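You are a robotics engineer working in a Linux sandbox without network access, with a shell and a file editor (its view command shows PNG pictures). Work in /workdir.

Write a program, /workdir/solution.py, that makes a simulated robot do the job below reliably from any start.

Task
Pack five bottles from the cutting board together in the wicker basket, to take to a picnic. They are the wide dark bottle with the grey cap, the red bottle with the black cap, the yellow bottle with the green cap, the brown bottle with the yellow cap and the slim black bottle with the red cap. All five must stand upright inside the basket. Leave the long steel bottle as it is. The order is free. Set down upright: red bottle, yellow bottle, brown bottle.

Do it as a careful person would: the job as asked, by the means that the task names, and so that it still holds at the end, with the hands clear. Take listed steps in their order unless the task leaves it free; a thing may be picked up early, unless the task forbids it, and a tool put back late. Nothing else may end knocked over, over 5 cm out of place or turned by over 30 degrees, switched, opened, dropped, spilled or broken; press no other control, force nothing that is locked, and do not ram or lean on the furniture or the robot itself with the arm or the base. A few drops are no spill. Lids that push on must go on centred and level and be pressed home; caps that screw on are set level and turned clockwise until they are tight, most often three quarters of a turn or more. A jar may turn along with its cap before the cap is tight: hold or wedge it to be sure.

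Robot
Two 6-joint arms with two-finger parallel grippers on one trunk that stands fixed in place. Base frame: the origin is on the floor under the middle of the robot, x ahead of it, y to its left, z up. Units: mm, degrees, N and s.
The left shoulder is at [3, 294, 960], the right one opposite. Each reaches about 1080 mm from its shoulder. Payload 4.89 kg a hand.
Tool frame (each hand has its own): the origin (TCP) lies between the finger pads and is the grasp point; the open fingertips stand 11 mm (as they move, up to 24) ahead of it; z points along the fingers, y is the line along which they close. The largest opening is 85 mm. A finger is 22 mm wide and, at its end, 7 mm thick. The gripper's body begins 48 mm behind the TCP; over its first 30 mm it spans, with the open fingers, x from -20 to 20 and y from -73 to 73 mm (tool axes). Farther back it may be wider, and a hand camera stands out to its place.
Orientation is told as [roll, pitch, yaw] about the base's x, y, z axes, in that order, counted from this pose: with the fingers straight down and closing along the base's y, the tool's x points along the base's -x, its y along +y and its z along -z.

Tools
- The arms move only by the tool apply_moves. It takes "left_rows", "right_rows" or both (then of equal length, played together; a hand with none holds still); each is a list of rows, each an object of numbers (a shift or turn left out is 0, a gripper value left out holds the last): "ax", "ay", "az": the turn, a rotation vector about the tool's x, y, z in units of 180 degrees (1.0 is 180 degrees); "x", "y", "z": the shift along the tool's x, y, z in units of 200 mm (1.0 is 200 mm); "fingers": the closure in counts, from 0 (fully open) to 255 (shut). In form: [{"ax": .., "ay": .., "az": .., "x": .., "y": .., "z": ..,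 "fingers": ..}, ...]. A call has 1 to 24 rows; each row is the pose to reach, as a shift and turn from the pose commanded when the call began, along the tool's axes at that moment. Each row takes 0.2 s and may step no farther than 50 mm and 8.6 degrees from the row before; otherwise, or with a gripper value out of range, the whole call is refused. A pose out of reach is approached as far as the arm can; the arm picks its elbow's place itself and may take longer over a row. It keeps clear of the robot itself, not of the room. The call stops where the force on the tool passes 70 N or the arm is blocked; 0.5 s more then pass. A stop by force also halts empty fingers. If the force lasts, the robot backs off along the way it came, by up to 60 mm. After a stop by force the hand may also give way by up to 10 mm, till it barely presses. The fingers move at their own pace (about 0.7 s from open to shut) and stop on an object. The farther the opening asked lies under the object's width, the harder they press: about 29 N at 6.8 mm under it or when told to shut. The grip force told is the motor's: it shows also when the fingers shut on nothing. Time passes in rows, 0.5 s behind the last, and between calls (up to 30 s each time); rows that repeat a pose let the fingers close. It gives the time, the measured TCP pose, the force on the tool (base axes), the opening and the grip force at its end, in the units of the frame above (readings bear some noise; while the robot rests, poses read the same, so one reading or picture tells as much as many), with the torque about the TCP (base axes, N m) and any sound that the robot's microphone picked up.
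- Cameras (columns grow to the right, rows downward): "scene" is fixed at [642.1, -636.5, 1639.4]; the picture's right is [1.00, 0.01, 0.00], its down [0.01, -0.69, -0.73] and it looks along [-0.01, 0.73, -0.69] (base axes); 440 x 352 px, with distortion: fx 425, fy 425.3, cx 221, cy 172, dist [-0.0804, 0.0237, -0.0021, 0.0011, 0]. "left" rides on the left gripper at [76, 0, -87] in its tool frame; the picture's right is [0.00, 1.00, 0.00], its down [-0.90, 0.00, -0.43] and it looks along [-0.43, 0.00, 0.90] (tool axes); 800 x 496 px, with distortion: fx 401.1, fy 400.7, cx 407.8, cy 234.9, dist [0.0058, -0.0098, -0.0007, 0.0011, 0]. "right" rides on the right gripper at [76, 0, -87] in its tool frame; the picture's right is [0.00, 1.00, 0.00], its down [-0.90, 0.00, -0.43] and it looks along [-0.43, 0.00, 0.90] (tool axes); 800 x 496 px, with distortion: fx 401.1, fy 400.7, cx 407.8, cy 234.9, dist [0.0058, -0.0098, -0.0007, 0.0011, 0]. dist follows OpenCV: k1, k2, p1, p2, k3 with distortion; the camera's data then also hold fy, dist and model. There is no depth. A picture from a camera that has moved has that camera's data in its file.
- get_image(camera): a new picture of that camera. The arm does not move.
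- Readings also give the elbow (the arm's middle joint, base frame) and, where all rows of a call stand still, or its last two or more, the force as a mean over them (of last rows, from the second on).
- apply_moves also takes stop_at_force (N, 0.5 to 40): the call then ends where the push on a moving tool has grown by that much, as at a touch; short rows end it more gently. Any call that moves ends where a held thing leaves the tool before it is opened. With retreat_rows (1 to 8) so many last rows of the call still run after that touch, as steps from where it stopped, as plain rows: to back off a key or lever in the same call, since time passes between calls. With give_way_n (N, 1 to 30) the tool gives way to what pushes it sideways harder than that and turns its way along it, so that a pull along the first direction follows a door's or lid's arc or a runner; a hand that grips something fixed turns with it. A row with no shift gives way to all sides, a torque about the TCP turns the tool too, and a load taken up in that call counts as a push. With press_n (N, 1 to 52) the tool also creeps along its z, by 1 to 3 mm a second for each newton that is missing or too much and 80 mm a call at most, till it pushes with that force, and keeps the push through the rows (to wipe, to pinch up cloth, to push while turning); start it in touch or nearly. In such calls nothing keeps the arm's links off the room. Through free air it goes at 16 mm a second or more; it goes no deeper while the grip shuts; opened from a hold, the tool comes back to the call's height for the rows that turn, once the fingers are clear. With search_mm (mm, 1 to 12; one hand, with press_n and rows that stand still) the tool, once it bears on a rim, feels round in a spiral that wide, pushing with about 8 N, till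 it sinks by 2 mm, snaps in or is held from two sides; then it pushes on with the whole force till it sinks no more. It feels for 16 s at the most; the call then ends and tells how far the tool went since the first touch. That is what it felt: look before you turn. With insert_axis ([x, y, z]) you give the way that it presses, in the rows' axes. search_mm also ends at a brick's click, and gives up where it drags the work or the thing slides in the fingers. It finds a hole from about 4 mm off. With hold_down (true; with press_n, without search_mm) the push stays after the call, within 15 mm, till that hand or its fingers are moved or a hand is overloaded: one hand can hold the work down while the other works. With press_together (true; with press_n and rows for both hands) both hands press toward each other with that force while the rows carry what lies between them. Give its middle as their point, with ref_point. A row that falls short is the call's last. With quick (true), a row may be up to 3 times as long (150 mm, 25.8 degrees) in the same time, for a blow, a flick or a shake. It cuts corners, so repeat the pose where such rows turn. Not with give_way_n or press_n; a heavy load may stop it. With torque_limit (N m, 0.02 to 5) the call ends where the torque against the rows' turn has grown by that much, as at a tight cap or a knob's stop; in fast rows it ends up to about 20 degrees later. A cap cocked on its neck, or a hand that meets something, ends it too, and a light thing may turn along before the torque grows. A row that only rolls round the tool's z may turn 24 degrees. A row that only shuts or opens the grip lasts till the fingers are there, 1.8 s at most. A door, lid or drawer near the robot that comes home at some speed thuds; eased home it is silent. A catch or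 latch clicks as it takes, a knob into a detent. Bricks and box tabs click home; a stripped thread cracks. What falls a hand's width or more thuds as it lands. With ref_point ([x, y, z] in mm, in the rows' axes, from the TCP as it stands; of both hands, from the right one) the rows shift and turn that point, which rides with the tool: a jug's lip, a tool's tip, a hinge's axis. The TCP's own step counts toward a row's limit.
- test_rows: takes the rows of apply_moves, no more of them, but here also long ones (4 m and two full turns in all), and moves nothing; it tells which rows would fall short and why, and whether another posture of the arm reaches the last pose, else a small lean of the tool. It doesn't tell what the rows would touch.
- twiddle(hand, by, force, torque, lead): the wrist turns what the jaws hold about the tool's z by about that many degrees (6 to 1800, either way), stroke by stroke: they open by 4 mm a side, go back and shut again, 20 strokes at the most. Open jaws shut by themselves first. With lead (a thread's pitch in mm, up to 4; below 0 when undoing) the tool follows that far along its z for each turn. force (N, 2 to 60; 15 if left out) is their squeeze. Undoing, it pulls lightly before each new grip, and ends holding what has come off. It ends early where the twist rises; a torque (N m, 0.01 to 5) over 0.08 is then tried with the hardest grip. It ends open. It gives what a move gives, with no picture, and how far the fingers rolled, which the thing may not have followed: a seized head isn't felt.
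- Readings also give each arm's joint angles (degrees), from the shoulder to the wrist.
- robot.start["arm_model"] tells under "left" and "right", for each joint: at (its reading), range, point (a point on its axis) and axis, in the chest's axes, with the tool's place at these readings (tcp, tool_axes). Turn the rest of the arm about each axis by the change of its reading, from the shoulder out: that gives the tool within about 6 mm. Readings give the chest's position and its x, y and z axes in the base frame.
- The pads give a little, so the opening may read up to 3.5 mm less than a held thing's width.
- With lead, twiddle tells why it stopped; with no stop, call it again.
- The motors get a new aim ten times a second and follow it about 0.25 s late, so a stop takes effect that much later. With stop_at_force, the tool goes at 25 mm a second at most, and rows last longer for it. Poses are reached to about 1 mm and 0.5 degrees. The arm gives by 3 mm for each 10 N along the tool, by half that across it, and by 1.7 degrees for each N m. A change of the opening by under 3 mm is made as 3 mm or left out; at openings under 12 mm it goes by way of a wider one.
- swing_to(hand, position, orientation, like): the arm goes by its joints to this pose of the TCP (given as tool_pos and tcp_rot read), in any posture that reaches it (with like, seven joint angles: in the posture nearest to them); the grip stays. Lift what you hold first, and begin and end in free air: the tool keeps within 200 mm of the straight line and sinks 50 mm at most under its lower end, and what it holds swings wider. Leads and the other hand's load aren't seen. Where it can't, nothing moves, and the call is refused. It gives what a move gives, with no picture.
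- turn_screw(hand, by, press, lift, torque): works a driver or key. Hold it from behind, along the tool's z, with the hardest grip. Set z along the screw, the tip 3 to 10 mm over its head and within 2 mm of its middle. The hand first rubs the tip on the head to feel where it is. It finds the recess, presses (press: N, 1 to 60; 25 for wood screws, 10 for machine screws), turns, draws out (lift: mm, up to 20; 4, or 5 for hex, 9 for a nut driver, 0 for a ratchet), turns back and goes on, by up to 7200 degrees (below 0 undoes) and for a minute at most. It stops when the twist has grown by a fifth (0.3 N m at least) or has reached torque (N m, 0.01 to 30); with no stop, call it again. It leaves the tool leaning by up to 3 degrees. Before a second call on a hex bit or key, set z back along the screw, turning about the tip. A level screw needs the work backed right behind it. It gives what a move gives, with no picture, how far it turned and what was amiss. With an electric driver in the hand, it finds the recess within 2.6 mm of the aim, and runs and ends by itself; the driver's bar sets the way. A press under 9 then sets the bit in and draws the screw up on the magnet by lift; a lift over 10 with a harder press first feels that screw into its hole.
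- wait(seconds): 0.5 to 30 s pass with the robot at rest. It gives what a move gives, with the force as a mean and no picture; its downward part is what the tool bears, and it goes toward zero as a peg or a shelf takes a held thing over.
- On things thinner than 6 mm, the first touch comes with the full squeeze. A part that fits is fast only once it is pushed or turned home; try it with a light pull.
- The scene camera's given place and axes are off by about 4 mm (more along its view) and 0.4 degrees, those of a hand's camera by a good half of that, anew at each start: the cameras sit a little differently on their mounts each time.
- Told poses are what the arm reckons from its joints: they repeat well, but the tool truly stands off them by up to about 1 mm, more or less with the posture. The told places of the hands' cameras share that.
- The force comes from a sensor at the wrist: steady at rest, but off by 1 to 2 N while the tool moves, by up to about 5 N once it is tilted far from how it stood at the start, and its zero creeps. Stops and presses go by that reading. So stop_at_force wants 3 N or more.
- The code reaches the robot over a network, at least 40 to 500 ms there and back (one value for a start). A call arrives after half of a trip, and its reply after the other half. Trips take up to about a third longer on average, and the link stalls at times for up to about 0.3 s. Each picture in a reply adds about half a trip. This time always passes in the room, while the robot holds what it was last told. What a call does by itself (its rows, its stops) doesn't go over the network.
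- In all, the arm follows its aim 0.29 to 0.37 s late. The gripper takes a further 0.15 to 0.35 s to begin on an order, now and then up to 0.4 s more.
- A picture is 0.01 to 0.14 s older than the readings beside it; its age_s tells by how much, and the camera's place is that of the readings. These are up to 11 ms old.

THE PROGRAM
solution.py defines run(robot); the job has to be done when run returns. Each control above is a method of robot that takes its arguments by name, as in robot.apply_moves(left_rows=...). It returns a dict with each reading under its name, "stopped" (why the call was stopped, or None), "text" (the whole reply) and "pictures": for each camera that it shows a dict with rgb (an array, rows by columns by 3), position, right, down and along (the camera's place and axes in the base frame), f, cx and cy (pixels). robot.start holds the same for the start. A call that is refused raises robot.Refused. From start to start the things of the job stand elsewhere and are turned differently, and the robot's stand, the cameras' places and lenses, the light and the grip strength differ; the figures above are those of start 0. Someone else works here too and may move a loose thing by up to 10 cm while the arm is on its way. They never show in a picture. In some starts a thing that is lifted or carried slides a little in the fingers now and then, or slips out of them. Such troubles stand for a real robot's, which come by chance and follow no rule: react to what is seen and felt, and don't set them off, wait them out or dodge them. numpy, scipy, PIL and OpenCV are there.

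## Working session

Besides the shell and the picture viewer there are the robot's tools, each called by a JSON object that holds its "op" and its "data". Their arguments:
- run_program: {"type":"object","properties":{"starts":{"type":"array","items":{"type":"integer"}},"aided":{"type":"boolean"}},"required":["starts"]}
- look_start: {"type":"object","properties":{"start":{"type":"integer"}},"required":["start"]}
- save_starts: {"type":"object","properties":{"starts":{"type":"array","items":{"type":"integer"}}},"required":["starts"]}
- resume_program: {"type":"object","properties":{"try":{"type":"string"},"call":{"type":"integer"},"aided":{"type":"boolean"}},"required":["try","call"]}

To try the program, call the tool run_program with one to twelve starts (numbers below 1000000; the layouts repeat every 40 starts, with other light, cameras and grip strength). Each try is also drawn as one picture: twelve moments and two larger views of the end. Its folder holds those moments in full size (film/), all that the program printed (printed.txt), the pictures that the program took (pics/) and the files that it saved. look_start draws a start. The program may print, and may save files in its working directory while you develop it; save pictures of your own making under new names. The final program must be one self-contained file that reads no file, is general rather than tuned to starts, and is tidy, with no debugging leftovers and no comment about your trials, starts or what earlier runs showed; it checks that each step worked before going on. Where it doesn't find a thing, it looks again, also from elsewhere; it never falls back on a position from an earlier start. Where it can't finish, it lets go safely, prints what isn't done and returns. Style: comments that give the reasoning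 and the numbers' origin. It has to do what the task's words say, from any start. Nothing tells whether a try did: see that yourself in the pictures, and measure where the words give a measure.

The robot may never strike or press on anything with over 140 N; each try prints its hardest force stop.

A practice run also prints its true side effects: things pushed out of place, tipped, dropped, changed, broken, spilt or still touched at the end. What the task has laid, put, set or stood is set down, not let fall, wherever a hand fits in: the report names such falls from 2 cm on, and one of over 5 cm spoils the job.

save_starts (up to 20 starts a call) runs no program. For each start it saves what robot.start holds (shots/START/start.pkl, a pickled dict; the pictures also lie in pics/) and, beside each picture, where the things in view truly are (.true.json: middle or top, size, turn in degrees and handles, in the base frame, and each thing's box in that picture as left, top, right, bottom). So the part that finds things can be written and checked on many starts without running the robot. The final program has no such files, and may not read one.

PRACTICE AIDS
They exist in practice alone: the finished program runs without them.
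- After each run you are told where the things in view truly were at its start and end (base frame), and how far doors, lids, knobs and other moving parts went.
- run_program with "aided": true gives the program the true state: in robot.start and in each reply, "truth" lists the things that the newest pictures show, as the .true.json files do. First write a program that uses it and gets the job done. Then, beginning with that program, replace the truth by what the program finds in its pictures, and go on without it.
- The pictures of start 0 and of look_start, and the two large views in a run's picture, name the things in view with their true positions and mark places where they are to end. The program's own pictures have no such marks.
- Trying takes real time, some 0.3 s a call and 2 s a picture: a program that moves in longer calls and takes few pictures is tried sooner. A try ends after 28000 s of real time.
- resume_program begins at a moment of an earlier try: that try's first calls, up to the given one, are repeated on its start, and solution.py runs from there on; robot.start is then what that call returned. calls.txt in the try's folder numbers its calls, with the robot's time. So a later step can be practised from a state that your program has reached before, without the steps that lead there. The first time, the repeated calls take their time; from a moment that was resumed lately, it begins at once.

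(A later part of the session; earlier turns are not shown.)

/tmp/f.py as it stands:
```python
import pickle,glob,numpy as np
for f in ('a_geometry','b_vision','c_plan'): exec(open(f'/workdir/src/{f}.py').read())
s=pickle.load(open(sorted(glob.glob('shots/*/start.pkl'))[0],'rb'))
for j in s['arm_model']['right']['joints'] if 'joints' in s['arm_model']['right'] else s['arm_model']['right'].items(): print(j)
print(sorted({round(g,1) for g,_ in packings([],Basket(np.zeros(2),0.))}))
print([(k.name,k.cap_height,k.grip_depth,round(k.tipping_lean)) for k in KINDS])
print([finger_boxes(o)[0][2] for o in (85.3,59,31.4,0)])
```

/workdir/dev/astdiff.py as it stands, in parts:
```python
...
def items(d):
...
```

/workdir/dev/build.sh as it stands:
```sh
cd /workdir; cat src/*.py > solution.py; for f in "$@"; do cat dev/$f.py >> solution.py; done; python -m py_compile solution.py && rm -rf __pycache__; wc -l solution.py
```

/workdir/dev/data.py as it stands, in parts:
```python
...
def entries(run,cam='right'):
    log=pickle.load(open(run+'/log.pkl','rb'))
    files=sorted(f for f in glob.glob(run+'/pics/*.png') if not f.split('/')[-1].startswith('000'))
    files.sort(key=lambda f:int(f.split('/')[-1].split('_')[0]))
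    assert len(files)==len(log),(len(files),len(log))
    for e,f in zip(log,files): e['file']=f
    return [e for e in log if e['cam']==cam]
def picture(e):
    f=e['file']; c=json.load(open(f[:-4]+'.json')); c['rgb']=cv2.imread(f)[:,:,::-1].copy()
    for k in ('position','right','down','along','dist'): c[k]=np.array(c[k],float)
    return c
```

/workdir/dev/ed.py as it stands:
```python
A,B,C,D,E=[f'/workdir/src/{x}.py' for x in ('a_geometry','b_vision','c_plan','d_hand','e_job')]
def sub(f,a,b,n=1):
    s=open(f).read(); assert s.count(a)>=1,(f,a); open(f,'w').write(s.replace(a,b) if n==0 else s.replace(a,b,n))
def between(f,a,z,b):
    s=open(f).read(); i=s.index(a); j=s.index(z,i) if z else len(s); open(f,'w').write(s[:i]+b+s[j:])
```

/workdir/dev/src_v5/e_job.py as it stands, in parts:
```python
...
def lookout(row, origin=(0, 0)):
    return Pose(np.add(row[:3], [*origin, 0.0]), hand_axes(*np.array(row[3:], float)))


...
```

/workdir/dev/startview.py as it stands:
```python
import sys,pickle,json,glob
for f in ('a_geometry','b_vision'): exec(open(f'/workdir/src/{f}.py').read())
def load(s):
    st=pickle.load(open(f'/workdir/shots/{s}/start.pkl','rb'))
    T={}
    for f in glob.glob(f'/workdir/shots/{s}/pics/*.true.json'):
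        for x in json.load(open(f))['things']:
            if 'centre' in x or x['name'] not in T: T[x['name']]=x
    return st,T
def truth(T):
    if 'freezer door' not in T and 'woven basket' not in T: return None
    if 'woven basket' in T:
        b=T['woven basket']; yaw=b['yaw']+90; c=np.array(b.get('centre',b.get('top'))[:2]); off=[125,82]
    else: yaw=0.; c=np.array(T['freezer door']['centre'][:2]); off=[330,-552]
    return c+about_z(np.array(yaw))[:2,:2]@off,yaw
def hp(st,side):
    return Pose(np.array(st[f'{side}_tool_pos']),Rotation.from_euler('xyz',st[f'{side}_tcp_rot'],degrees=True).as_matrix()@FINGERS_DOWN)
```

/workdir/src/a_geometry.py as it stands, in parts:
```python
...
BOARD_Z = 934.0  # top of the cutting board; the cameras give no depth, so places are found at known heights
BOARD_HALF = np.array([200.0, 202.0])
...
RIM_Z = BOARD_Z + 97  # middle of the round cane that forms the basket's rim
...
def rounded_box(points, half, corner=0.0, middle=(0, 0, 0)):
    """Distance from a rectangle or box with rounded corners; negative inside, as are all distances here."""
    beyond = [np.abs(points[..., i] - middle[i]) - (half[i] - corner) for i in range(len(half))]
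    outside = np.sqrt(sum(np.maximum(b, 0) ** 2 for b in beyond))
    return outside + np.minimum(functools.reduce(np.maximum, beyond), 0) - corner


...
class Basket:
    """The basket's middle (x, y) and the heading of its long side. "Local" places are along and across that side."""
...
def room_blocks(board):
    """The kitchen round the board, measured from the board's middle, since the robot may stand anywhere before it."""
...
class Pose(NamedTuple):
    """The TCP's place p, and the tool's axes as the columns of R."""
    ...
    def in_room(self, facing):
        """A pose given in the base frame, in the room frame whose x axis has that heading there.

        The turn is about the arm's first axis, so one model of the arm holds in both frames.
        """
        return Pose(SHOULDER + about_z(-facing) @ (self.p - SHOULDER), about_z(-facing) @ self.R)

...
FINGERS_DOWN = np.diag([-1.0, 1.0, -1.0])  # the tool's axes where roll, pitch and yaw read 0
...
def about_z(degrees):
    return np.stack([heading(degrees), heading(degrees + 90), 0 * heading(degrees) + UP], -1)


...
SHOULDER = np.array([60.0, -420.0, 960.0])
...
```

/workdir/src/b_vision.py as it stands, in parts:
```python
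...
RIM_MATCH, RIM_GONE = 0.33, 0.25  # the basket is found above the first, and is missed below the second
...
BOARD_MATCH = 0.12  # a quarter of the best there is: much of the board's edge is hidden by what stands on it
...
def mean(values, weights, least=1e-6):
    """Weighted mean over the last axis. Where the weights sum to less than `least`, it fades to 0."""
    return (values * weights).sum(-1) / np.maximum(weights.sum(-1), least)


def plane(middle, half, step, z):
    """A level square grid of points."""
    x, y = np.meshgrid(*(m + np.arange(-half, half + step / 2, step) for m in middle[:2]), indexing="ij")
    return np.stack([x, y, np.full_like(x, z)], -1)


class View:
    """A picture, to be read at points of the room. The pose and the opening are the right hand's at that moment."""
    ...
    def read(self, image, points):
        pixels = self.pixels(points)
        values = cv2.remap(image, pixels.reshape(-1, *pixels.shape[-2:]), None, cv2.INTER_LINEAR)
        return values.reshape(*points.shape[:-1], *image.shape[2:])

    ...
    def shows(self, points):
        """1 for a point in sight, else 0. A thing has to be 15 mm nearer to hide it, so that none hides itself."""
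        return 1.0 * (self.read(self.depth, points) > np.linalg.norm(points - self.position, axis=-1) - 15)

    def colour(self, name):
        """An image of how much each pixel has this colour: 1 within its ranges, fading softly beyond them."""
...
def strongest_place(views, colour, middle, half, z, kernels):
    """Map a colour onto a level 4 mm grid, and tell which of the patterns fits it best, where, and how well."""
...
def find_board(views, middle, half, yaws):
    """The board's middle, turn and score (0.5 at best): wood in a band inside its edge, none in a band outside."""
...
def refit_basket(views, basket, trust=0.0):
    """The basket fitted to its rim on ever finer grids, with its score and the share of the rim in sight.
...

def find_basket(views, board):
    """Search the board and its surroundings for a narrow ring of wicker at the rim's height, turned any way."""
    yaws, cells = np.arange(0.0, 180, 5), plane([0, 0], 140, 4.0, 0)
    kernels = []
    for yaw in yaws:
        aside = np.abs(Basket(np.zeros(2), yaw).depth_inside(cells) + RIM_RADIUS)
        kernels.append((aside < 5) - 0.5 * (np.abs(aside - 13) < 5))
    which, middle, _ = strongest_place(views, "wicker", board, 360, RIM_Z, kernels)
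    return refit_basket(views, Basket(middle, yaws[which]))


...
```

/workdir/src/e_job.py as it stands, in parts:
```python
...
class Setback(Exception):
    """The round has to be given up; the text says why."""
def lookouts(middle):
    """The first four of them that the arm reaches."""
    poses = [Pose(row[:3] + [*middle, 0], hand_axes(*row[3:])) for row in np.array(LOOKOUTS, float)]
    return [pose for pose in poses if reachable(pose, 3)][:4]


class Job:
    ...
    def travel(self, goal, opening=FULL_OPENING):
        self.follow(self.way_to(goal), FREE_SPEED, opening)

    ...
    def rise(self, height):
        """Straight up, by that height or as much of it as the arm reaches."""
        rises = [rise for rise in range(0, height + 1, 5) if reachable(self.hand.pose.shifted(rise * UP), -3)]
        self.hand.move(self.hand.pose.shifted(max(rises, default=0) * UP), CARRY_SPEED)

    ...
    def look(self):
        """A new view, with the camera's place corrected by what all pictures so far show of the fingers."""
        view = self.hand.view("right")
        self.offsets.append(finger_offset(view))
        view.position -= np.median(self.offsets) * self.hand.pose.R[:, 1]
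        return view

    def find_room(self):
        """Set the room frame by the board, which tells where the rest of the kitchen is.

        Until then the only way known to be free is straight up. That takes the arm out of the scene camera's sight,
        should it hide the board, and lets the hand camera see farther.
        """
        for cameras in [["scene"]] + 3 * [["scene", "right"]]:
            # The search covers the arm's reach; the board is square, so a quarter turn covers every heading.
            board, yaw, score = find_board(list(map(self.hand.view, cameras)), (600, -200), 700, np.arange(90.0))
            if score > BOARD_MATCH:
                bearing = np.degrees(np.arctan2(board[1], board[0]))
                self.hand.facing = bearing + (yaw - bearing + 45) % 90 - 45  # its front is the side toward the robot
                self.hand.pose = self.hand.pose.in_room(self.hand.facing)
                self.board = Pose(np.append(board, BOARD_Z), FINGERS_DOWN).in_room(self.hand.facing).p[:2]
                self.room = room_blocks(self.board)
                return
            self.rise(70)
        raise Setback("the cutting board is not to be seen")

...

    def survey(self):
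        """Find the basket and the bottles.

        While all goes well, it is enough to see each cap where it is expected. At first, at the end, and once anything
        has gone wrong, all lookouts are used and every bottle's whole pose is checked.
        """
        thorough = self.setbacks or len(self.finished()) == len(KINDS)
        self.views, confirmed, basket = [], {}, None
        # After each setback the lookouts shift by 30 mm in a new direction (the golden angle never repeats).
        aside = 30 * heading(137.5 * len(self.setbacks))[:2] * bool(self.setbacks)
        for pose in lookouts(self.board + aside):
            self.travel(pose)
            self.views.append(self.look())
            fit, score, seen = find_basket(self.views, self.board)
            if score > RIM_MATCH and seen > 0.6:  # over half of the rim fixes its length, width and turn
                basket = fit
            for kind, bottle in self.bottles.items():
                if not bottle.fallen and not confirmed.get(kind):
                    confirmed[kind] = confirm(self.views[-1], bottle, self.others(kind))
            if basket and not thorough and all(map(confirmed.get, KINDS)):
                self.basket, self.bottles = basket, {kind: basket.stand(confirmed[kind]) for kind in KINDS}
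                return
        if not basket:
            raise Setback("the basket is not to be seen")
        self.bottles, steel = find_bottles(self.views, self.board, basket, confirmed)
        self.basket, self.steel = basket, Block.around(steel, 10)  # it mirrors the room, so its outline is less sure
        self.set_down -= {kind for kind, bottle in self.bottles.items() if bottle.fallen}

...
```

```bash
cd /workdir && python - <<'EOF'
import sys; sys.path.insert(0,'dev')
from ed import *
sub(B,'''def find_basket(views, board):
    """Search the board and its surroundings for a narrow ring of wicker at the rim's height, turned any way."""''',
'''def find_basket(views, middle, half):
    """Search a square of the room for a narrow ring of wicker at the rim's height, turned any way."""''')
sub(B,'''    which, middle, _ = strongest_place(views, "wicker", board, 360, RIM_Z, kernels)
    return refit_basket(views, Basket(middle, yaws[which]))''','''    which, place, _ = strongest_place(views, "wicker", middle, half, RIM_Z, kernels)
    return refit_basket(views, Basket(place, yaws[which]))''')
sub(E,'find_basket(self.views, self.board)','find_basket(self.views, self.board, 360)')
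between(E,'    def find_room(','    def survey(','''    def set_room(self, board, turn):
        """Turn the room frame square to the board, which tells where the rest of the kitchen is."""
        self.hand.facing += turn
        self.hand.pose = self.hand.pose.in_room(turn)
        self.board = Pose(np.append(board, BOARD_Z), FINGERS_DOWN).in_room(turn).p[:2]
        self.room = room_blocks(self.board)

    def find_room(self):
        """Find the board from afar, to about 25 mm and 4 degrees: enough for a first way to a lookout.

        Until then the only way known to be free is straight up. That takes the arm out of the scene camera's sight,
        should it hide the board, and lets the hand camera see farther.
        """
        for cameras in [["scene"]] + 3 * [["scene", "right"]]:
            views = list(map(self.hand.view, cameras))
            # Cupboards and carpet have the board's colour, but nothing else within reach looks like the basket on it.
            basket, rim_score, _ = find_basket(views, SHOULDER[:2] + [500, 100], 800)
            board, yaw, score = find_board(views, basket.middle, 500, np.arange(90.0))
            if rim_score > RIM_MATCH and score > BOARD_MATCH:
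                bearing = np.degrees(np.arctan2(board[1], board[0]))
                return self.set_room(board, bearing + (yaw - bearing + 45) % 90 - 45)  # its front faces the robot
            self.rise(70)
        raise Setback("the cutting board with the basket is not to be seen")

    def measure_board(self):
        """Find it again from above, to about 5 mm and a degree, as the grips beside the fridge need it."""
        views = []
        for pose in lookouts(self.board):
            self.travel(pose)
            views.append(self.look())
            board, turn, score = find_board(views, self.board, 320, np.arange(-6.0, 7))
            if score > BOARD_MATCH:
                return self.set_room(board, turn)
        raise Setback("the cutting board is not within the right hand's reach")

''')
EOF
sh dev/build.sh; cat dev/data.py; cat > dev/tboard.py <<'EOF'
exec(open('/workdir/dev/startview.py').read())
import os,time
def truth(T):
    d=T['freezer door']; c=np.array(d['centre'][:2]); p=np.array(d['pivot'][:2]); yaw=np.degrees(np.arctan2(*(c-p)[::-1]))-90
    return c+about_z(np.array(yaw))[:2,:2]@[330,-552],yaw
r=np.random.default_rng(0)
for s in sorted(int(x) for x in os.listdir('shots')):
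    st,T=load(s); out=f'{s}: '
    if 'freezer door' not in T: st0,T=load(s%40)
    b0,y0=truth(T)
    for k,F in enumerate([0.,0.,r.uniform(-10,45)+y0,r.uniform(-10,45)+y0]):
        b1=Pose(np.append(b0,0),np.eye(3)).in_room(F).p[:2]; t0=time.time()
        V=[View(st['pictures'][c],hp(st,'right').in_room(F),85.3,F) for c in ['scene','right'][:1+(k==1)]]
        basket,rs,_=find_basket(V,SHOULDER[:2]+[500,100],800)
        b,y,sc=find_board(V,basket.middle,500,np.arange(90.))
        out+=f'{np.round(b-b1)} {(y-(y0-F)+45)%90-45:.1f} s{sc:.2f} r{rs:.2f}| '
    print(out,f'{time.time()-t0:.1f}s',flush=True)
EOF
python dev/tboard.py
```

```text
1783 solution.py
import pickle,glob,sys,json,cv2,numpy as np
def entries(run,cam='right'):
    log=pickle.load(open(run+'/log.pkl','rb'))
    files=sorted(f for f in glob.glob(run+'/pics/*.png') if not f.split('/')[-1].startswith('000'))
    files.sort(key=lambda f:int(f.split('/')[-1].split('_')[0]))
    assert len(files)==len(log),(len(files),len(log))
    for e,f in zip(log,files): e['file']=f
    return [e for e in log if e['cam']==cam]
def picture(e):
    f=e['file']; c=json.load(open(f[:-4]+'.json')); c['rgb']=cv2.imread(f)[:,:,::-1].copy()
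    for k in ('position','right','down','along','dist'): c[k]=np.array(c[k],float)
    return c
0: [ -7. -10.] 0.0 s0.23 r0.51| [-3.  2.] 0.0 s0.23 r0.40| [-8. -9.] 0.0 s0.23 r0.51| [ -5. -11.] -0.2 s0.23 r0.51|  0.9s
1: [-5. -9.] 0.0 s0.21 r0.54| [-1. -4.] 0.0 s0.21 r0.46| [ -2. -13.] 1.3 s0.21 r0.54| [ -0. -12.] 0.9 s0.21 r0.54|  0.9s
2: [ -6. -13.] 0.0 s0.25 r0.63| [ -3. -11.] 0.0 s0.21 r0.54| [-11.  -9.] -0.3 s0.23 r0.63| [-13.  -7.] 0.2 s0.23 r0.63|  0.9s
3: [-3. -3.] 0.0 s0.25 r0.59| [-7. -7.] 0.0 s0.13 r0.59| [-5. -5.] -0.6 s0.24 r0.59| [-6. -2.] -0.9 s0.24 r0.59|  0.9s
4: [ -5. -10.] 0.0 s0.26 r0.60| [-2. -6.] 0.0 s0.25 r0.40| [ -6. -10.] -0.1 s0.24 r0.60| [-10.  -6.] -0.6 s0.24 r0.60|  0.8s
5: [ 5. -2.] 0.0 s0.24 r0.63| [1. 1.] 0.0 s0.23 r0.53| [ 1. -6.] -1.1 s0.23 r0.63| [ 7. -2.] -0.8 s0.23 r0.63|  0.9s
6: [ 1. -6.] 0.0 s0.28 r0.62| [ 1. -3.] 0.0 s0.24 r0.56| [-4. -2.] -0.8 s0.27 r0.62| [ 1. -3.] -0.2 s0.28 r0.62|  0.9s
7: [ 3. -0.] 0.0 s0.17 r0.51| [-0. -2.] 0.0 s0.22 r0.50| [4. 1.] -0.9 s0.16 r0.51| [-1. -1.] -0.3 s0.16 r0.51|  0.9s
8: [21. -6.] 0.0 s0.21 r0.53| [-2. -3.] 0.0 s0.20 r0.44| [ 16. -16.] 0.5 s0.19 r0.53| [ 6. -6.] -0.2 s0.19 r0.53|  0.9s
9: [-7.  6.] 0.0 s0.20 r0.53| [-7.  2.] 0.0 s0.19 r0.45| [-6.  4.] 0.5 s0.19 r0.53| [-3.  4.] -0.8 s0.20 r0.53|  0.8s
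10: [  3. -10.] 0.0 s0.27 r0.55| [  3. -10.] 0.0 s0.16 r0.55| [  7. -11.] -0.4 s0.27 r0.55| [ 3. -9.] -0.2 s0.26 r0.55|  0.9s
11: [  2. -18.] 0.0 s0.28 r0.56| [  2. -18.] 0.0 s0.16 r0.56| [ -6. -18.] -0.1 s0.27 r0.56| [ -5. -18.] -0.4 s0.27 r0.56|  0.9s
12: [-1. -9.] 0.0 s0.31 r0.55| [-1. -9.] 0.0 s0.18 r0.55| [ -7. -12.] -0.2 s0.30 r0.55| [ -4. -11.] 0.1 s0.30 r0.55|  0.9s
13: [  1. -10.] 0.0 s0.24 r0.57| [ 1. -6.] 0.0 s0.20 r0.53| [-8. -7.] -1.2 s0.22 r0.57| [-5. -9.] -0.1 s0.22 r0.57|  0.8s
14: [ -1. -25.] 0.0 s0.25 r0.50| [ -3. -21.] 0.0 s0.18 r0.39| [-16. -19.] 0.7 s0.24 r0.50| [-15. -20.] -0.2 s0.24 r0.50|  0.8s
15: [  5. -16.] 0.0 s0.21 r0.64| [ 2. -9.] 0.0 s0.20 r0.56| [ -4. -17.] -0.1 s0.20 r0.64| [ -1. -14.] -0.6 s0.20 r0.64|  0.8s
16: [ -3. -21.] 0.0 s0.27 r0.59| [  2. -20.] 0.0 s0.21 r0.41| [  1. -22.] 0.4 s0.26 r0.59| [-10. -18.] -0.3 s0.25 r0.59|  0.8s
17: [ -8. -11.] 0.0 s0.29 r0.56| [ -8. -11.] 0.0 s0.15 r0.56| [-7. -8.] 0.9 s0.28 r0.56| [ -7. -12.] 1.1 s0.28 r0.56|  0.8s
18: [-1. -8.] 0.0 s0.22 r0.60| [-1. -7.] 0.0 s0.25 r0.60| [-4. -8.] -0.3 s0.21 r0.60| [-6. -7.] -0.1 s0.21 r0.60|  0.9s
19: [ 5. -2.] 0.0 s0.26 r0.63| [ 1. -4.] 0.0 s0.25 r0.61| [ 3. -8.] -0.6 s0.25 r0.63| [ 5. -5.] -0.3 s0.25 r0.63|  0.8s
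20: [ 6. -2.] 0.0 s0.24 r0.62| [-2. -6.] 0.0 s0.24 r0.47| [ 2. -6.] 0.4 s0.23 r0.61| [ 5. -4.] -0.3 s0.23 r0.62|  0.8s
21: [  0. -15.] 0.0 s0.25 r0.57| [  2. -12.] 0.0 s0.21 r0.45| [ -3. -18.] 0.7 s0.23 r0.57| [  1. -16.] 0.6 s0.23 r0.57|  0.9s
22: [ -6. -10.] 0.0 s0.21 r0.53| [-6. -7.] 0.0 s0.20 r0.51| [ -7. -12.] 0.5 s0.20 r0.53| [-11.  -8.] 1.0 s0.20 r0.53|  0.9s
23: [-1. -4.] 0.0 s0.27 r0.58| [-5. -5.] 0.0 s0.22 r0.45| [ 0. -7.] -0.5 s0.26 r0.58| [-3. -5.] 0.3 s0.25 r0.58|  0.8s
24: [ 21. -10.] 0.0 s0.25 r0.58| [10. -8.] 0.0 s0.19 r0.48| [17. -9.] 2.6 s0.24 r0.58| [  5. -16.] 1.8 s0.24 r0.58|  0.8s
25: [ -5. -12.] 0.0 s0.25 r0.62| [ -5. -10.] 0.0 s0.20 r0.54| [ -9. -11.] 0.3 s0.23 r0.62| [-13.  -9.] 3.2 s0.23 r0.62|  0.8s
26: [-14.  -5.] 0.0 s0.28 r0.49| [-7. -3.] 0.0 s0.24 r0.37| [-10.  -6.] 0.2 s0.28 r0.49| [-6. -9.] 0.2 s0.29 r0.49|  0.8s
27: [ 1. -5.] 0.0 s0.27 r0.46| [ 1. -5.] 0.0 s0.15 r0.46| [-0. -6.] -0.5 s0.26 r0.46| [-1. -5.] 0.3 s0.26 r0.46|  0.9s
28: [ 19. -11.] 0.0 s0.23 r0.55| [ 5. -6.] 0.0 s0.16 r0.43| [ 18. -15.] 4.8 s0.22 r0.55| [ 11. -21.] 3.8 s0.22 r0.55|  0.9s
29: [ 7. -7.] 0.0 s0.25 r0.62| [ 3. -1.] 0.0 s0.21 r0.55| [ 12. -10.] -0.3 s0.25 r0.62| [10. -9.] -0.1 s0.25 r0.62|  0.9s
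41: [-5. -6.] 0.0 s0.19 r0.58| [-1.  0.] 0.0 s0.20 r0.47| [ -5. -10.] 0.3 s0.19 r0.58| [-6. -8.] 0.9 s0.19 r0.58|  0.7s
43: [ 2. -7.] 0.0 s0.30 r0.64| [-2. -5.] 0.0 s0.24 r0.55| [ 2. -6.] -0.0 s0.29 r0.64| [-2. -6.] -1.1 s0.28 r0.64|  0.9s
47: [10. -6.] 0.0 s0.22 r0.52| [ 2. -2.] 0.0 s0.22 r0.40| [ 7. -8.] -0.6 s0.21 r0.52| [  4. -11.] -0.0 s0.21 r0.52|  0.8s
48: [ -5. -14.] 0.0 s0.21 r0.51| [-3. -5.] 0.0 s0.21 r0.48| [ -2. -16.] -0.0 s0.21 r0.51| [-11. -10.] -1.2 s0.20 r0.51|  0.9s
49: [ 7. -9.] 0.0 s0.26 r0.61| [ 1. -7.] 0.0 s0.22 r0.44| [  5. -11.] 0.1 s0.25 r0.61| [ 9. -9.] -0.2 s0.25 r0.61|  0.9s
50: [-1.  2.] 0.0 s0.22 r0.60| [-1.  2.] 0.0 s0.19 r0.48| [3. 0.] 0.6 s0.22 r0.60| [2. 0.] -0.0 s0.22 r0.60|  0.8s
52: [  7. -13.] 0.0 s0.28 r0.62| [ 3. -6.] 0.0 s0.20 r0.56| [  3. -14.] 0.2 s0.27 r0.62| [ -3. -18.] 0.5 s0.27 r0.63|  0.9s
55: [30. -5.] 0.0 s0.24 r0.60| [19. -5.] -1.0 s0.17 r0.57| [ 24. -14.] 1.5 s0.22 r0.60| [ 27. -12.] 1.4 s0.22 r0.60|  0.8s
57: [11. -5.] 0.0 s0.26 r0.60| [  3. -12.] 1.0 s0.20 r0.54| [  6. -11.] -0.9 s0.25 r0.60| [ -0. -16.] 0.7 s0.25 r0.60|  0.8s
62: [2. 0.] 0.0 s0.32 r0.55| [-2. -2.] 0.0 s0.23 r0.53| [ 3. -3.] 0.2 s0.30 r0.55| [ 3. -1.] 0.3 s0.30 r0.55|  0.8s
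64: [ 2. -6.] 0.0 s0.26 r0.56| [ -2. -10.] 0.0 s0.13 r0.56| [-1. -9.] -0.3 s0.25 r0.56| [ -1. -10.] 0.4 s0.25 r0.56|  0.9s
65: [-4. -0.] 0.0 s0.19 r0.61| [-8. -1.] 0.0 s0.22 r0.50| [-7.  5.] 3.1 s0.18 r0.61| [-8.  5.] 3.2 s0.18 r0.61|  0.8s
66: [ -7. -15.] -1.0 s0.27 r0.52| [ -6. -13.] -1.0 s0.25 r0.55| [  2. -18.] -0.2 s0.27 r0.52| [ -2. -15.] -0.6 s0.27 r0.52|  0.8s
67: [ -8. -12.] 0.0 s0.25 r0.59| [ -8. -12.] 0.0 s0.15 r0.59| [-10.  -6.] -0.9 s0.23 r0.59| [-12.  -5.] -0.7 s0.23 r0.59|  0.8s
68: [-10. -19.] 0.0 s0.22 r0.54| [ -9. -20.] -1.0 s0.17 r0.45| [ -8. -20.] -0.7 s0.22 r0.54| [-18. -14.] -0.9 s0.22 r0.54|  0.8s
106: [-21.  -5.] 1.0 s0.29 r0.55| [-14.  -6.] 2.0 s0.21 r0.50| [-22.  -8.] 0.0 s0.29 r0.55| [-22.  -6.] 0.2 s0.29 r0.55|  0.9s
146: [ -6. -12.] -1.0 s0.21 r0.61| [ -1. -10.] 1.0 s0.17 r0.60| [ 7. -9.] -0.2 s0.22 r0.61| [ -5. -11.] -0.5 s0.21 r0.61|  0.9s
186: [0. 4.] -1.0 s0.25 r0.58| [-4. -4.] -1.0 s0.23 r0.30| [-1.  6.] -0.0 s0.24 r0.58| [-1.  6.] -0.4 s0.24 r0.58|  0.9s
226: [-25.  10.] 3.0 s0.22 r0.48| [-2. -7.] 0.0 s0.22 r0.31| [-26.  -8.] 2.2 s0.21 r0.48| [-26.  10.] 3.5 s0.22 r0.48|  0.8s
266: [-18.  -9.] 1.0 s0.27 r0.49| [-18.  -9.] 1.0 s0.18 r0.49| [-18. -13.] -0.1 s0.27 r0.49| [-16. -12.] 0.2 s0.27 r0.49|  0.9s
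306: [15.  4.] 0.0 s0.20 r0.39| [ -1. -12.] 0.0 s0.13 r0.39| [12.  8.] -0.6 s0.19 r0.39| [ 8. 14.] -1.2 s0.19 r0.39|  0.9s
346: [  9. -14.] 3.0 s0.23 r0.62| [ 5. -7.] 1.0 s0.19 r0.48| [  8. -11.] 2.1 s0.23 r0.62| [  6. -13.] 2.8 s0.23 r0.62|  0.9s
386: [  2. -11.] 0.0 s0.28 r0.63| [ 1. -6.] -1.0 s0.25 r0.38| [ 6. -9.] -0.4 s0.28 r0.63| [  4. -12.] -0.4 s0.27 r0.63|  0.9s
```

```bash
cd /workdir && python - <<'EOF'
import sys; sys.path.insert(0,'dev')
from ed import *
sub(E,'to about 25 mm and 4 degrees','to about 30 mm and 5 degrees')
sub(E,'np.arange(-6.0, 7)','np.arange(-8.0, 9)')
sub(E,'if rim_score > RIM_MATCH and score > BOARD_MATCH:','if rim_score > RIM_GONE and score > BOARD_MATCH:')
EOF
cat > dev/tboard3.py <<'EOF'
import sys; sys.path.insert(0,'/workdir/dev')
from data import *
exec(open('/workdir/dev/startview.py').read())
r=np.random.default_rng(0); E=[]
for run in sorted(glob.glob('runs/02[123]_start*')):
    try: es=entries(run)
    except Exception as x: continue
    d=[e['known'].get('freezer door') for e in es if e['known'].get('freezer door')]
    if not d: continue
    b0=np.array(d[0]['centre'][:2])+[330,-552]; out=run+' '
    for e in es[1:3]:
      for k in range(3):
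        F=r.uniform(-5,5); b1=Pose(np.append(b0,0),np.eye(3)).in_room(F).p[:2]
        pose=Pose(np.array(e['p']),Rotation.from_euler('xyz',e['o'],degrees=True).as_matrix()@FINGERS_DOWN).in_room(F)
        v=View(picture(e),pose,85.3,F)
        b,y,sc=find_board([v],b1+r.uniform(-30,30,2),320,np.arange(-8.,9))
        out+=f'{np.round(b-b1)} {y+F:.1f} s{sc:.2f}| '; E.append([*(b-b1),y+F,sc])
    print(out)
E=np.array(E); print(E.mean(0),E.std(0),E.min(0),E.max(0))
EOF
python dev/tboard3.py
```

```text
runs/021_start54 [6. 0.] -0.6 s0.28| [7. 1.] 0.2 s0.29| [6. 3.] 0.1 s0.27| [ 7. -2.] 0.4 s0.25| [ 4. -2.] -0.4 s0.25| [ 6. -2.] -0.2 s0.25| 
runs/022_start160 [ 3. -0.] -1.0 s0.27| [6. 1.] -0.8 s0.27| [ 5. -2.] -0.8 s0.28| [ 7. -3.] -0.2 s0.23| [ 9. -2.] -0.1 s0.23| [10. -3.] 0.2 s0.23| 
runs/022_start161 [ 3. -2.] -0.1 s0.26| [4. 1.] -0.4 s0.26| [2. 1.] -1.1 s0.26| [40. -5.] -0.1 s0.22| [32.  1.] -0.2 s0.22| [31.  2.] -1.6 s0.22| 
runs/022_start162 [ 7. -3.] -0.6 s0.23| [ 8. -3.] -0.0 s0.23| [ 6. -5.] -1.0 s0.24| [36. -2.] 0.8 s0.25| [39. -0.] -0.0 s0.25| [36. -2.] 0.1 s0.25| 
runs/022_start163 [-1. -4.] -0.6 s0.27| [-1. -2.] -0.7 s0.27| [ 2. -5.] -0.5 s0.26| [ 6. -3.] -0.0 s0.27| [ 6. -3.] -0.9 s0.26| [ 5. -6.] 0.3 s0.26| 
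runs/022_start164 [ 4. -1.] 0.3 s0.29| [ 5. -1.] -0.4 s0.29| [ 4. -1.] 0.5 s0.29| [ 7. -0.] 0.2 s0.25| [25. -2.] 1.0 s0.25| [25. -2.] 0.4 s0.25| 
runs/022_start165 [ 2. -1.] 0.4 s0.30| [ 1. -1.] 0.3 s0.30| [ 1. -2.] 0.6 s0.30| [ 4. -2.] -0.3 s0.25| [ 4. -4.] 0.4 s0.25| [ 6. -3.] 0.6 s0.26| 
runs/022_start166 [ 4. -3.] 0.9 s0.26| [ 5. -1.] 0.9 s0.26| [ 4. -1.] 0.1 s0.26| [31. -0.] -0.9 s0.26| [32. -5.] -0.4 s0.26| [29. -1.] 0.9 s0.26| 
runs/022_start167 [ 5. -3.] -0.9 s0.28| [ 3. -4.] 0.2 s0.28| [ 4. -5.] 0.1 s0.28| [ 6. -8.] -0.5 s0.23| [ 6. -6.] -0.6 s0.23| [ 9. -4.] -0.4 s0.23| 
runs/022_start168 [ 5. -3.] -0.1 s0.27| [ 6. -2.] 0.1 s0.27| [ 5. -1.] -0.2 s0.27| [ 9. -3.] -0.1 s0.24| [ 7. -2.] -0.2 s0.24| [ 6. -1.] -0.4 s0.24| 
runs/022_start169 [-3. -2.] 0.6 s0.27| [-3.  0.] -0.3 s0.28| [-3. -0.] -0.0 s0.28| [26. -2.] -1.2 s0.27| [23. -3.] 0.2 s0.28| [22. -4.] 0.7 s0.27| 
runs/022_start176 [-3.  1.] -0.2 s0.29| [-6.  2.] -0.1 s0.28| [-2. -0.] 0.8 s0.28| [40.  3.] -0.3 s0.25| [37.  2.] -0.2 s0.25| [39. -2.] 0.3 s0.25| 
runs/022_start179 [ 2. -3.] -0.3 s0.28| [ 5. -2.] -0.3 s0.28| [ 2. -2.] -0.3 s0.28| [24. -4.] 1.3 s0.24| [25. -3.] 1.7 s0.24| [28. -3.] -0.4 s0.24| 
runs/023_start161 [5. 2.] -0.1 s0.26| [3. 1.] -0.9 s0.26| [4. 2.] -0.2 s0.26| [31. -2.] -0.2 s0.22| [29. -2.] -0.4 s0.22| [29. -2.] 0.3 s0.22| 
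runs/023_start163 [ 1. -5.] -0.1 s0.26| [-1. -5.] -0.8 s0.26| [ 1. -2.] 0.1 s0.26| [ 6. -4.] 0.2 s0.26| [ 7. -6.] -0.4 s0.26| [ 6. -2.] 0.1 s0.26| 
runs/023_start179 [ 5. -2.] 0.4 s0.28| [ 3. -3.] 0.0 s0.28| [ 3. -3.] 0.4 s0.28| [28. -5.] 1.7 s0.23| [ 7. -2.] 0.1 s0.23| [24. -4.] 2.0 s0.24| 
runs/023_start210 [-0. -3.] 0.7 s0.25| [ 3. -0.] -0.3 s0.24| [ 1. -3.] -0.8 s0.25| [ 3. -5.] 0.3 s0.22| [ 5. -4.] -0.0 s0.22| [ 4. -4.] 0.1 s0.23| 
runs/023_start211 [3. 2.] 0.3 s0.25| [0. 2.] 0.5 s0.24| [0. 1.] -0.5 s0.25| [30.  3.] 0.3 s0.26| [26. -0.] -0.1 s0.26| [28. -1.] -0.2 s0.27| 
runs/023_start212 [ 2. -7.] -0.0 s0.29| [ 4. -6.] -0.3 s0.29| [ 2. -7.] 0.4 s0.28| [48. -1.] 0.2 s0.26| [43. -9.] -0.1 s0.26| [47. -7.] 0.6 s0.26| 
runs/023_start213 [1. 3.] 0.2 s0.28| [1. 4.] -0.3 s0.27| [-2.  1.] -0.1 s0.28| [21.  4.] 1.5 s0.24| [21.  1.] 0.4 s0.24| [23.  0.] 1.0 s0.25| 
runs/023_start214 [ 5. -5.] -0.8 s0.27| [ 6. -1.] -1.4 s0.27| [ 5. -3.] -1.2 s0.27| [49.  2.] -0.9 s0.23| [47.  1.] -0.7 s0.23| [51. -5.] -0.7 s0.23| 
runs/023_start217 [8. 0.] 0.2 s0.26| [11. -0.] -0.1 s0.26| [ 7. -3.] -0.5 s0.26| [ 7. -1.] -0.3 s0.26| [ 7. -1.] -0.6 s0.25| [7. 1.] -0.9 s0.25| 
runs/023_start218 [3. 4.] -0.5 s0.29| [2. 2.] -1.0 s0.30| [2. 1.] -0.1 s0.29| [ 6. -0.] -0.1 s0.23| [ 5. -0.] -0.3 s0.23| [5. 0.] 0.2 s0.23| 
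[11.51873466 -1.72141754 -0.06188693  0.25770262] [13.55896521  2.56593414  0.61456862  0.02017278] [-5.64840196 -8.65279624 -1.60630557  0.21505651] [50.96851455  4.46268289  2.01568566  0.29720615]
```

```bash
cd /workdir && cat > dev/tboard3.py <<'EOF'
import sys; sys.path.insert(0,'/workdir/dev')
from data import *
exec(open('/workdir/dev/startview.py').read())
np.set_printoptions(precision=2,suppress=True)
r=np.random.default_rng(0); combos=[(1,),(4,),(1,2),(2,4),(1,4),(1,2,3,4)]; E={c:[] for c in combos}
for run in sorted(glob.glob('runs/02[123]_start*')):
    try: es=entries(run)
    except Exception as x: continue
    d=[e['known'].get('freezer door') for e in es if e['known'].get('freezer door')]
    if not d: continue
    b0=np.array(d[0]['centre'][:2])+[335,-552]
    for k in range(2):
        F=r.uniform(-5,5); b1=Pose(np.append(b0,0),np.eye(3)).in_room(F).p[:2]; V={}
        for i in (1,2,3,4):
            e=es[i]; pose=Pose(np.array(e['p']),Rotation.from_euler('xyz',e['o'],degrees=True).as_matrix()@FINGERS_DOWN).in_room(F)
            V[i]=View(picture(e),pose,85.3,F)
        for c in combos:
            b,y,sc=find_board([V[i] for i in c],b1+r.uniform(-30,30,2),320,np.arange(-8.,9)); E[c].append([*(b-b1),y+F,sc])
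for c in combos:
    e=np.array(E[c]); print(c,e.mean(0),e.std(0),e.min(0),e.max(0))
EOF
python dev/tboard3.py
```

```text
(1,) [-1.84 -1.14 -0.13  0.27] [3.09 2.43 0.55 0.02] [-8.73 -6.18 -1.47  0.23] [3.71 3.95 0.86 0.31]
(4,) [20.47 -0.47  0.66  0.21] [19.01  2.66  1.41  0.01] [-9.87 -6.47 -3.73  0.19] [56.91  5.01  5.11  0.25]
(1, 2) [ 6.23 -1.84 -0.06  0.25] [14.49  2.4   0.48  0.01] [-4.95 -7.64 -1.06  0.22] [42.42  2.88  0.86  0.28]
(2, 4) [17.47 -1.47  0.48  0.23] [16.18  2.67  1.06  0.01] [-1.93 -7.33 -2.04  0.2 ] [55.13  4.34  4.72  0.25]
(1, 4) [ 5.29 -0.51  0.    0.24] [13.93  2.12  0.47  0.01] [-4.25 -4.36 -1.04  0.21] [45.82  4.41  1.11  0.26]
(1, 2, 3, 4) [-1.33 -0.67 -0.1   0.24] [3.1  2.12 0.54 0.01] [-9.97 -5.26 -1.4   0.21] [4.48 5.   0.99 0.26]
```

```bash
cd /workdir && python - <<'EOF'
import sys; sys.path.insert(0,'/workdir/dev')
from data import *
exec(open('/workdir/dev/startview.py').read())
rows=[]
for run in ('runs/023_start212','runs/023_start214','runs/022_start162'):
    es=entries(run); d=[e['known'].get('freezer door') for e in es if e['known'].get('freezer door')]; b0=np.array(d[0]['centre'][:2])+[335,-552]; tiles=[]
    for e in es[1:5]:
        pose=Pose(np.array(e['p']),Rotation.from_euler('xyz',e['o'],degrees=True).as_matrix()@FINGERS_DOWN)
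        v=View(picture(e),pose,85.3,0.); P=plane(b0,320,3.2,BOARD_Z)[::-1,::-1]
        rgb=np.clip(v.read(np.exp(v.tones)-0.06,P),0,1); w=0.4+(v.read(v.colour('wood'),P)-0.4)*v.shows(P)
        tiles.append((np.hstack([rgb,np.repeat(w[...,None],3,2)])*255).astype(np.uint8))
    rows.append(np.hstack(tiles))
cv2.imwrite('dev/m0.png',np.vstack(rows)[...,::-1])
EOF
```

```text
(no output)
```

View /workdir/dev/m0.png

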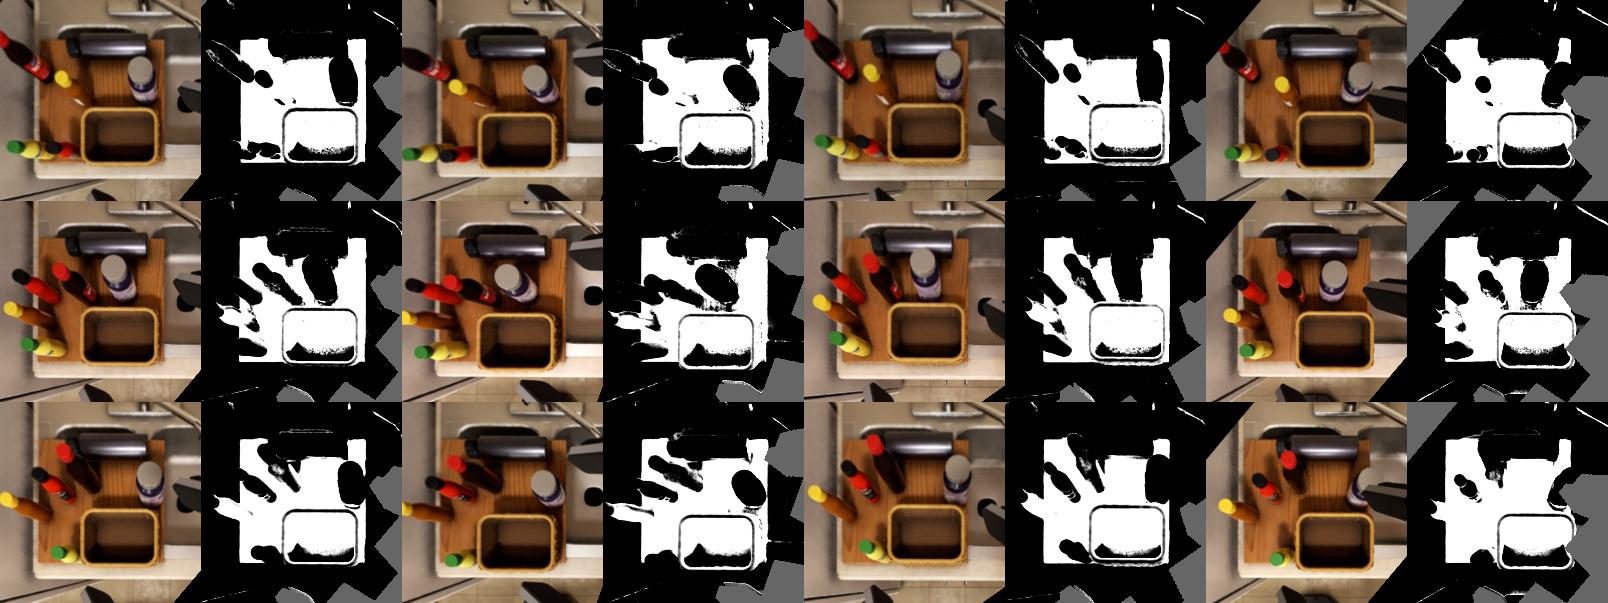

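```bash
cd /workdir && cat > dev/tboard4.py <<'EOF'
import sys; sys.path.insert(0,'/workdir/dev')
from data import *
exec(open('/workdir/dev/startview.py').read())
np.set_printoptions(precision=2,suppress=True)
def make(win,wout):
    def fb(views, middle, half, yaws):
        cells, kernels = plane([0, 0], 328, 4.0, 0), []
        for yaw in yaws:
            beyond = rounded_box(cells @ about_z(yaw), BOARD_HALF)
            a,b=(beyond<0)&(beyond>-win),(beyond>=0)&(beyond<wout)
            kernels.append(a/a.sum()-b/b.sum())
        which, board, score = strongest_place(views, "wood", middle, half, BOARD_Z, kernels)
        return board, yaws[which], score
    return fb
FB={(a,b):make(a,b) for a,b in ((300,30),(300,16),(90,30),(90,16),(60,12))}
r=np.random.default_rng(0); E={}
for run in sorted(glob.glob('runs/02[123]_start*')):
    try: es=entries(run)
    except Exception as x: continue
    d=[e['known'].get('freezer door') for e in es if e['known'].get('freezer door')]
    if not d: continue
    b0=np.array(d[0]['centre'][:2])+[335,-552]
    F=r.uniform(-5,5); b1=Pose(np.append(b0,0),np.eye(3)).in_room(F).p[:2]
    for i in (1,2,3,4):
        e=es[i]; pose=Pose(np.array(e['p']),Rotation.from_euler('xyz',e['o'],degrees=True).as_matrix()@FINGERS_DOWN).in_room(F)
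        V=View(picture(e),pose,85.3,F)
        for k,fb in FB.items():
            b,y,sc=fb([V],b1+r.uniform(-30,30,2),320,np.arange(-8.,9)); E.setdefault((k,i),[]).append([*(b-b1),y+F,sc])
import os
def truth(T):
    d=T['freezer door']; c=np.array(d['centre'][:2]); p=np.array(d['pivot'][:2]); yaw=np.degrees(np.arctan2(*(c-p)[::-1]))-90
    return c+about_z(np.array(yaw))[:2,:2]@[335,-552],yaw
for s in sorted(int(x) for x in os.listdir('shots')):
    st,T=load(s)
    if 'freezer door' not in T: st0,T=load(s%40)
    b0,y0=truth(T); F=r.uniform(-10,45)+y0
    b1=Pose(np.append(b0,0),np.eye(3)).in_room(F).p[:2]
    V=[View(st['pictures']['scene'],hp(st,'right').in_room(F),85.3,F)]
    basket,rs,_=find_basket(V,SHOULDER[:2]+[500,100],800)
    for k,fb in FB.items():
        b,y,sc=fb(V,basket.middle,500,np.arange(90.)); E.setdefault((k,0),[]).append([*(b-b1),(y-(y0-F)+45)%90-45,sc])
for c in sorted(E):
    e=np.array(E[c]); print(c,e.std(0),e.min(0),e.max(0))
EOF
python dev/tboard4.py
```

```text
((60, 12), 0) [21.91 12.39  5.19  0.05] [-66.66 -60.46 -16.53   0.3 ] [44.7  18.6  11.22  0.52]
((60, 12), 1) [14.49  2.67  0.42  0.04] [-4.13 -7.12 -0.78  0.44] [38.2   3.91  0.76  0.58]
((60, 12), 2) [11.53  2.41  0.64  0.04] [-1.8  -6.35 -1.4   0.42] [29.55  1.72  1.55  0.55]
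((60, 12), 3) [15.08  2.97  0.41  0.04] [-50.73  -5.77  -1.24   0.37] [36.2   5.18  0.68  0.55]
((60, 12), 4) [13.52  2.    0.78  0.04] [-2.29 -3.47 -1.24  0.37] [44.39  3.35  1.63  0.53]
((90, 16), 0) [14.56 12.64  3.48  0.06] [-46.66 -64.46 -13.66   0.32] [43.83 29.99  9.48  0.6 ]
((90, 16), 1) [3.12 2.83 0.38 0.04] [-8.69 -6.65 -0.78  0.48] [5.08 4.01 0.58 0.62]
((90, 16), 2) [3.54 2.1  0.53 0.04] [ 0.83 -7.22 -0.65  0.43] [15.16  1.    1.55  0.59]
((90, 16), 3) [3.31 2.52 0.55 0.04] [-9.45 -4.62 -1.71  0.46] [4.01 5.61 0.68 0.6 ]
((90, 16), 4) [7.18 3.92 1.36 0.04] [-8.63 -5.39 -4.63  0.41] [31.43 14.04  2.68  0.54]
((90, 30), 0) [8.71 6.96 1.1  0.06] [-34.66 -26.23  -2.82   0.34] [16.77 14.6   3.95  0.63]
((90, 30), 1) [2.7  2.42 0.49 0.04] [-7.78 -5.34 -0.78  0.5 ] [2.97 2.4  1.26 0.62]
((90, 30), 2) [9.47 2.4  0.47 0.04] [-3.   -6.36 -0.65  0.42] [28.76  1.79  1.02  0.59]
((90, 30), 3) [3.6  2.69 0.49 0.04] [-8.46 -5.81 -1.4   0.49] [5.01 5.26 0.68 0.62]
((90, 30), 4) [9.89 2.93 1.45 0.04] [-13.83  -6.46  -2.63   0.42] [35.5   7.15  4.61  0.55]
((300, 16), 0) [15.12 36.94  3.9   0.06] [-54.64 -60.46  -2.82   0.35] [ 44.18 213.94  19.34   0.61]
((300, 16), 1) [3.25 2.77 0.37 0.03] [-7.53 -7.27 -0.78  0.53] [3.42 3.8  0.55 0.65]
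((300, 16), 2) [3.83 2.23 0.61 0.03] [-0.5  -6.99 -0.74  0.49] [15.09  1.78  1.55  0.6 ]
((300, 16), 3) [3.5  2.33 0.39 0.03] [-10.87  -6.5   -1.4    0.51] [4.64 4.4  0.35 0.63]
((300, 16), 4) [7.68 4.52 2.08 0.02] [-14.9   -4.65  -6.63   0.48] [28.25 17.52  2.02  0.57]
((300, 30), 0) [11.42 31.    1.53  0.06] [-34.66 -26.23  -2.82   0.36] [ 44.18 213.94   6.79   0.66]
((300, 30), 1) [3.98 2.84 0.5  0.03] [-13.09  -6.39  -1.77   0.54] [3.82 4.13 0.63 0.66]
((300, 30), 2) [10.45  2.06  0.57  0.03] [-18.29  -7.16  -1.17   0.49] [23.31  1.44  1.02  0.59]
((300, 30), 3) [3.36 2.66 0.49 0.03] [-12.89  -4.4   -1.77   0.53] [2.94 5.51 0.26 0.64]
((300, 30), 4) [8.77 2.47 1.24 0.02] [-19.12  -4.26  -3.24   0.5 ] [17.73  6.11  1.76  0.59]
```

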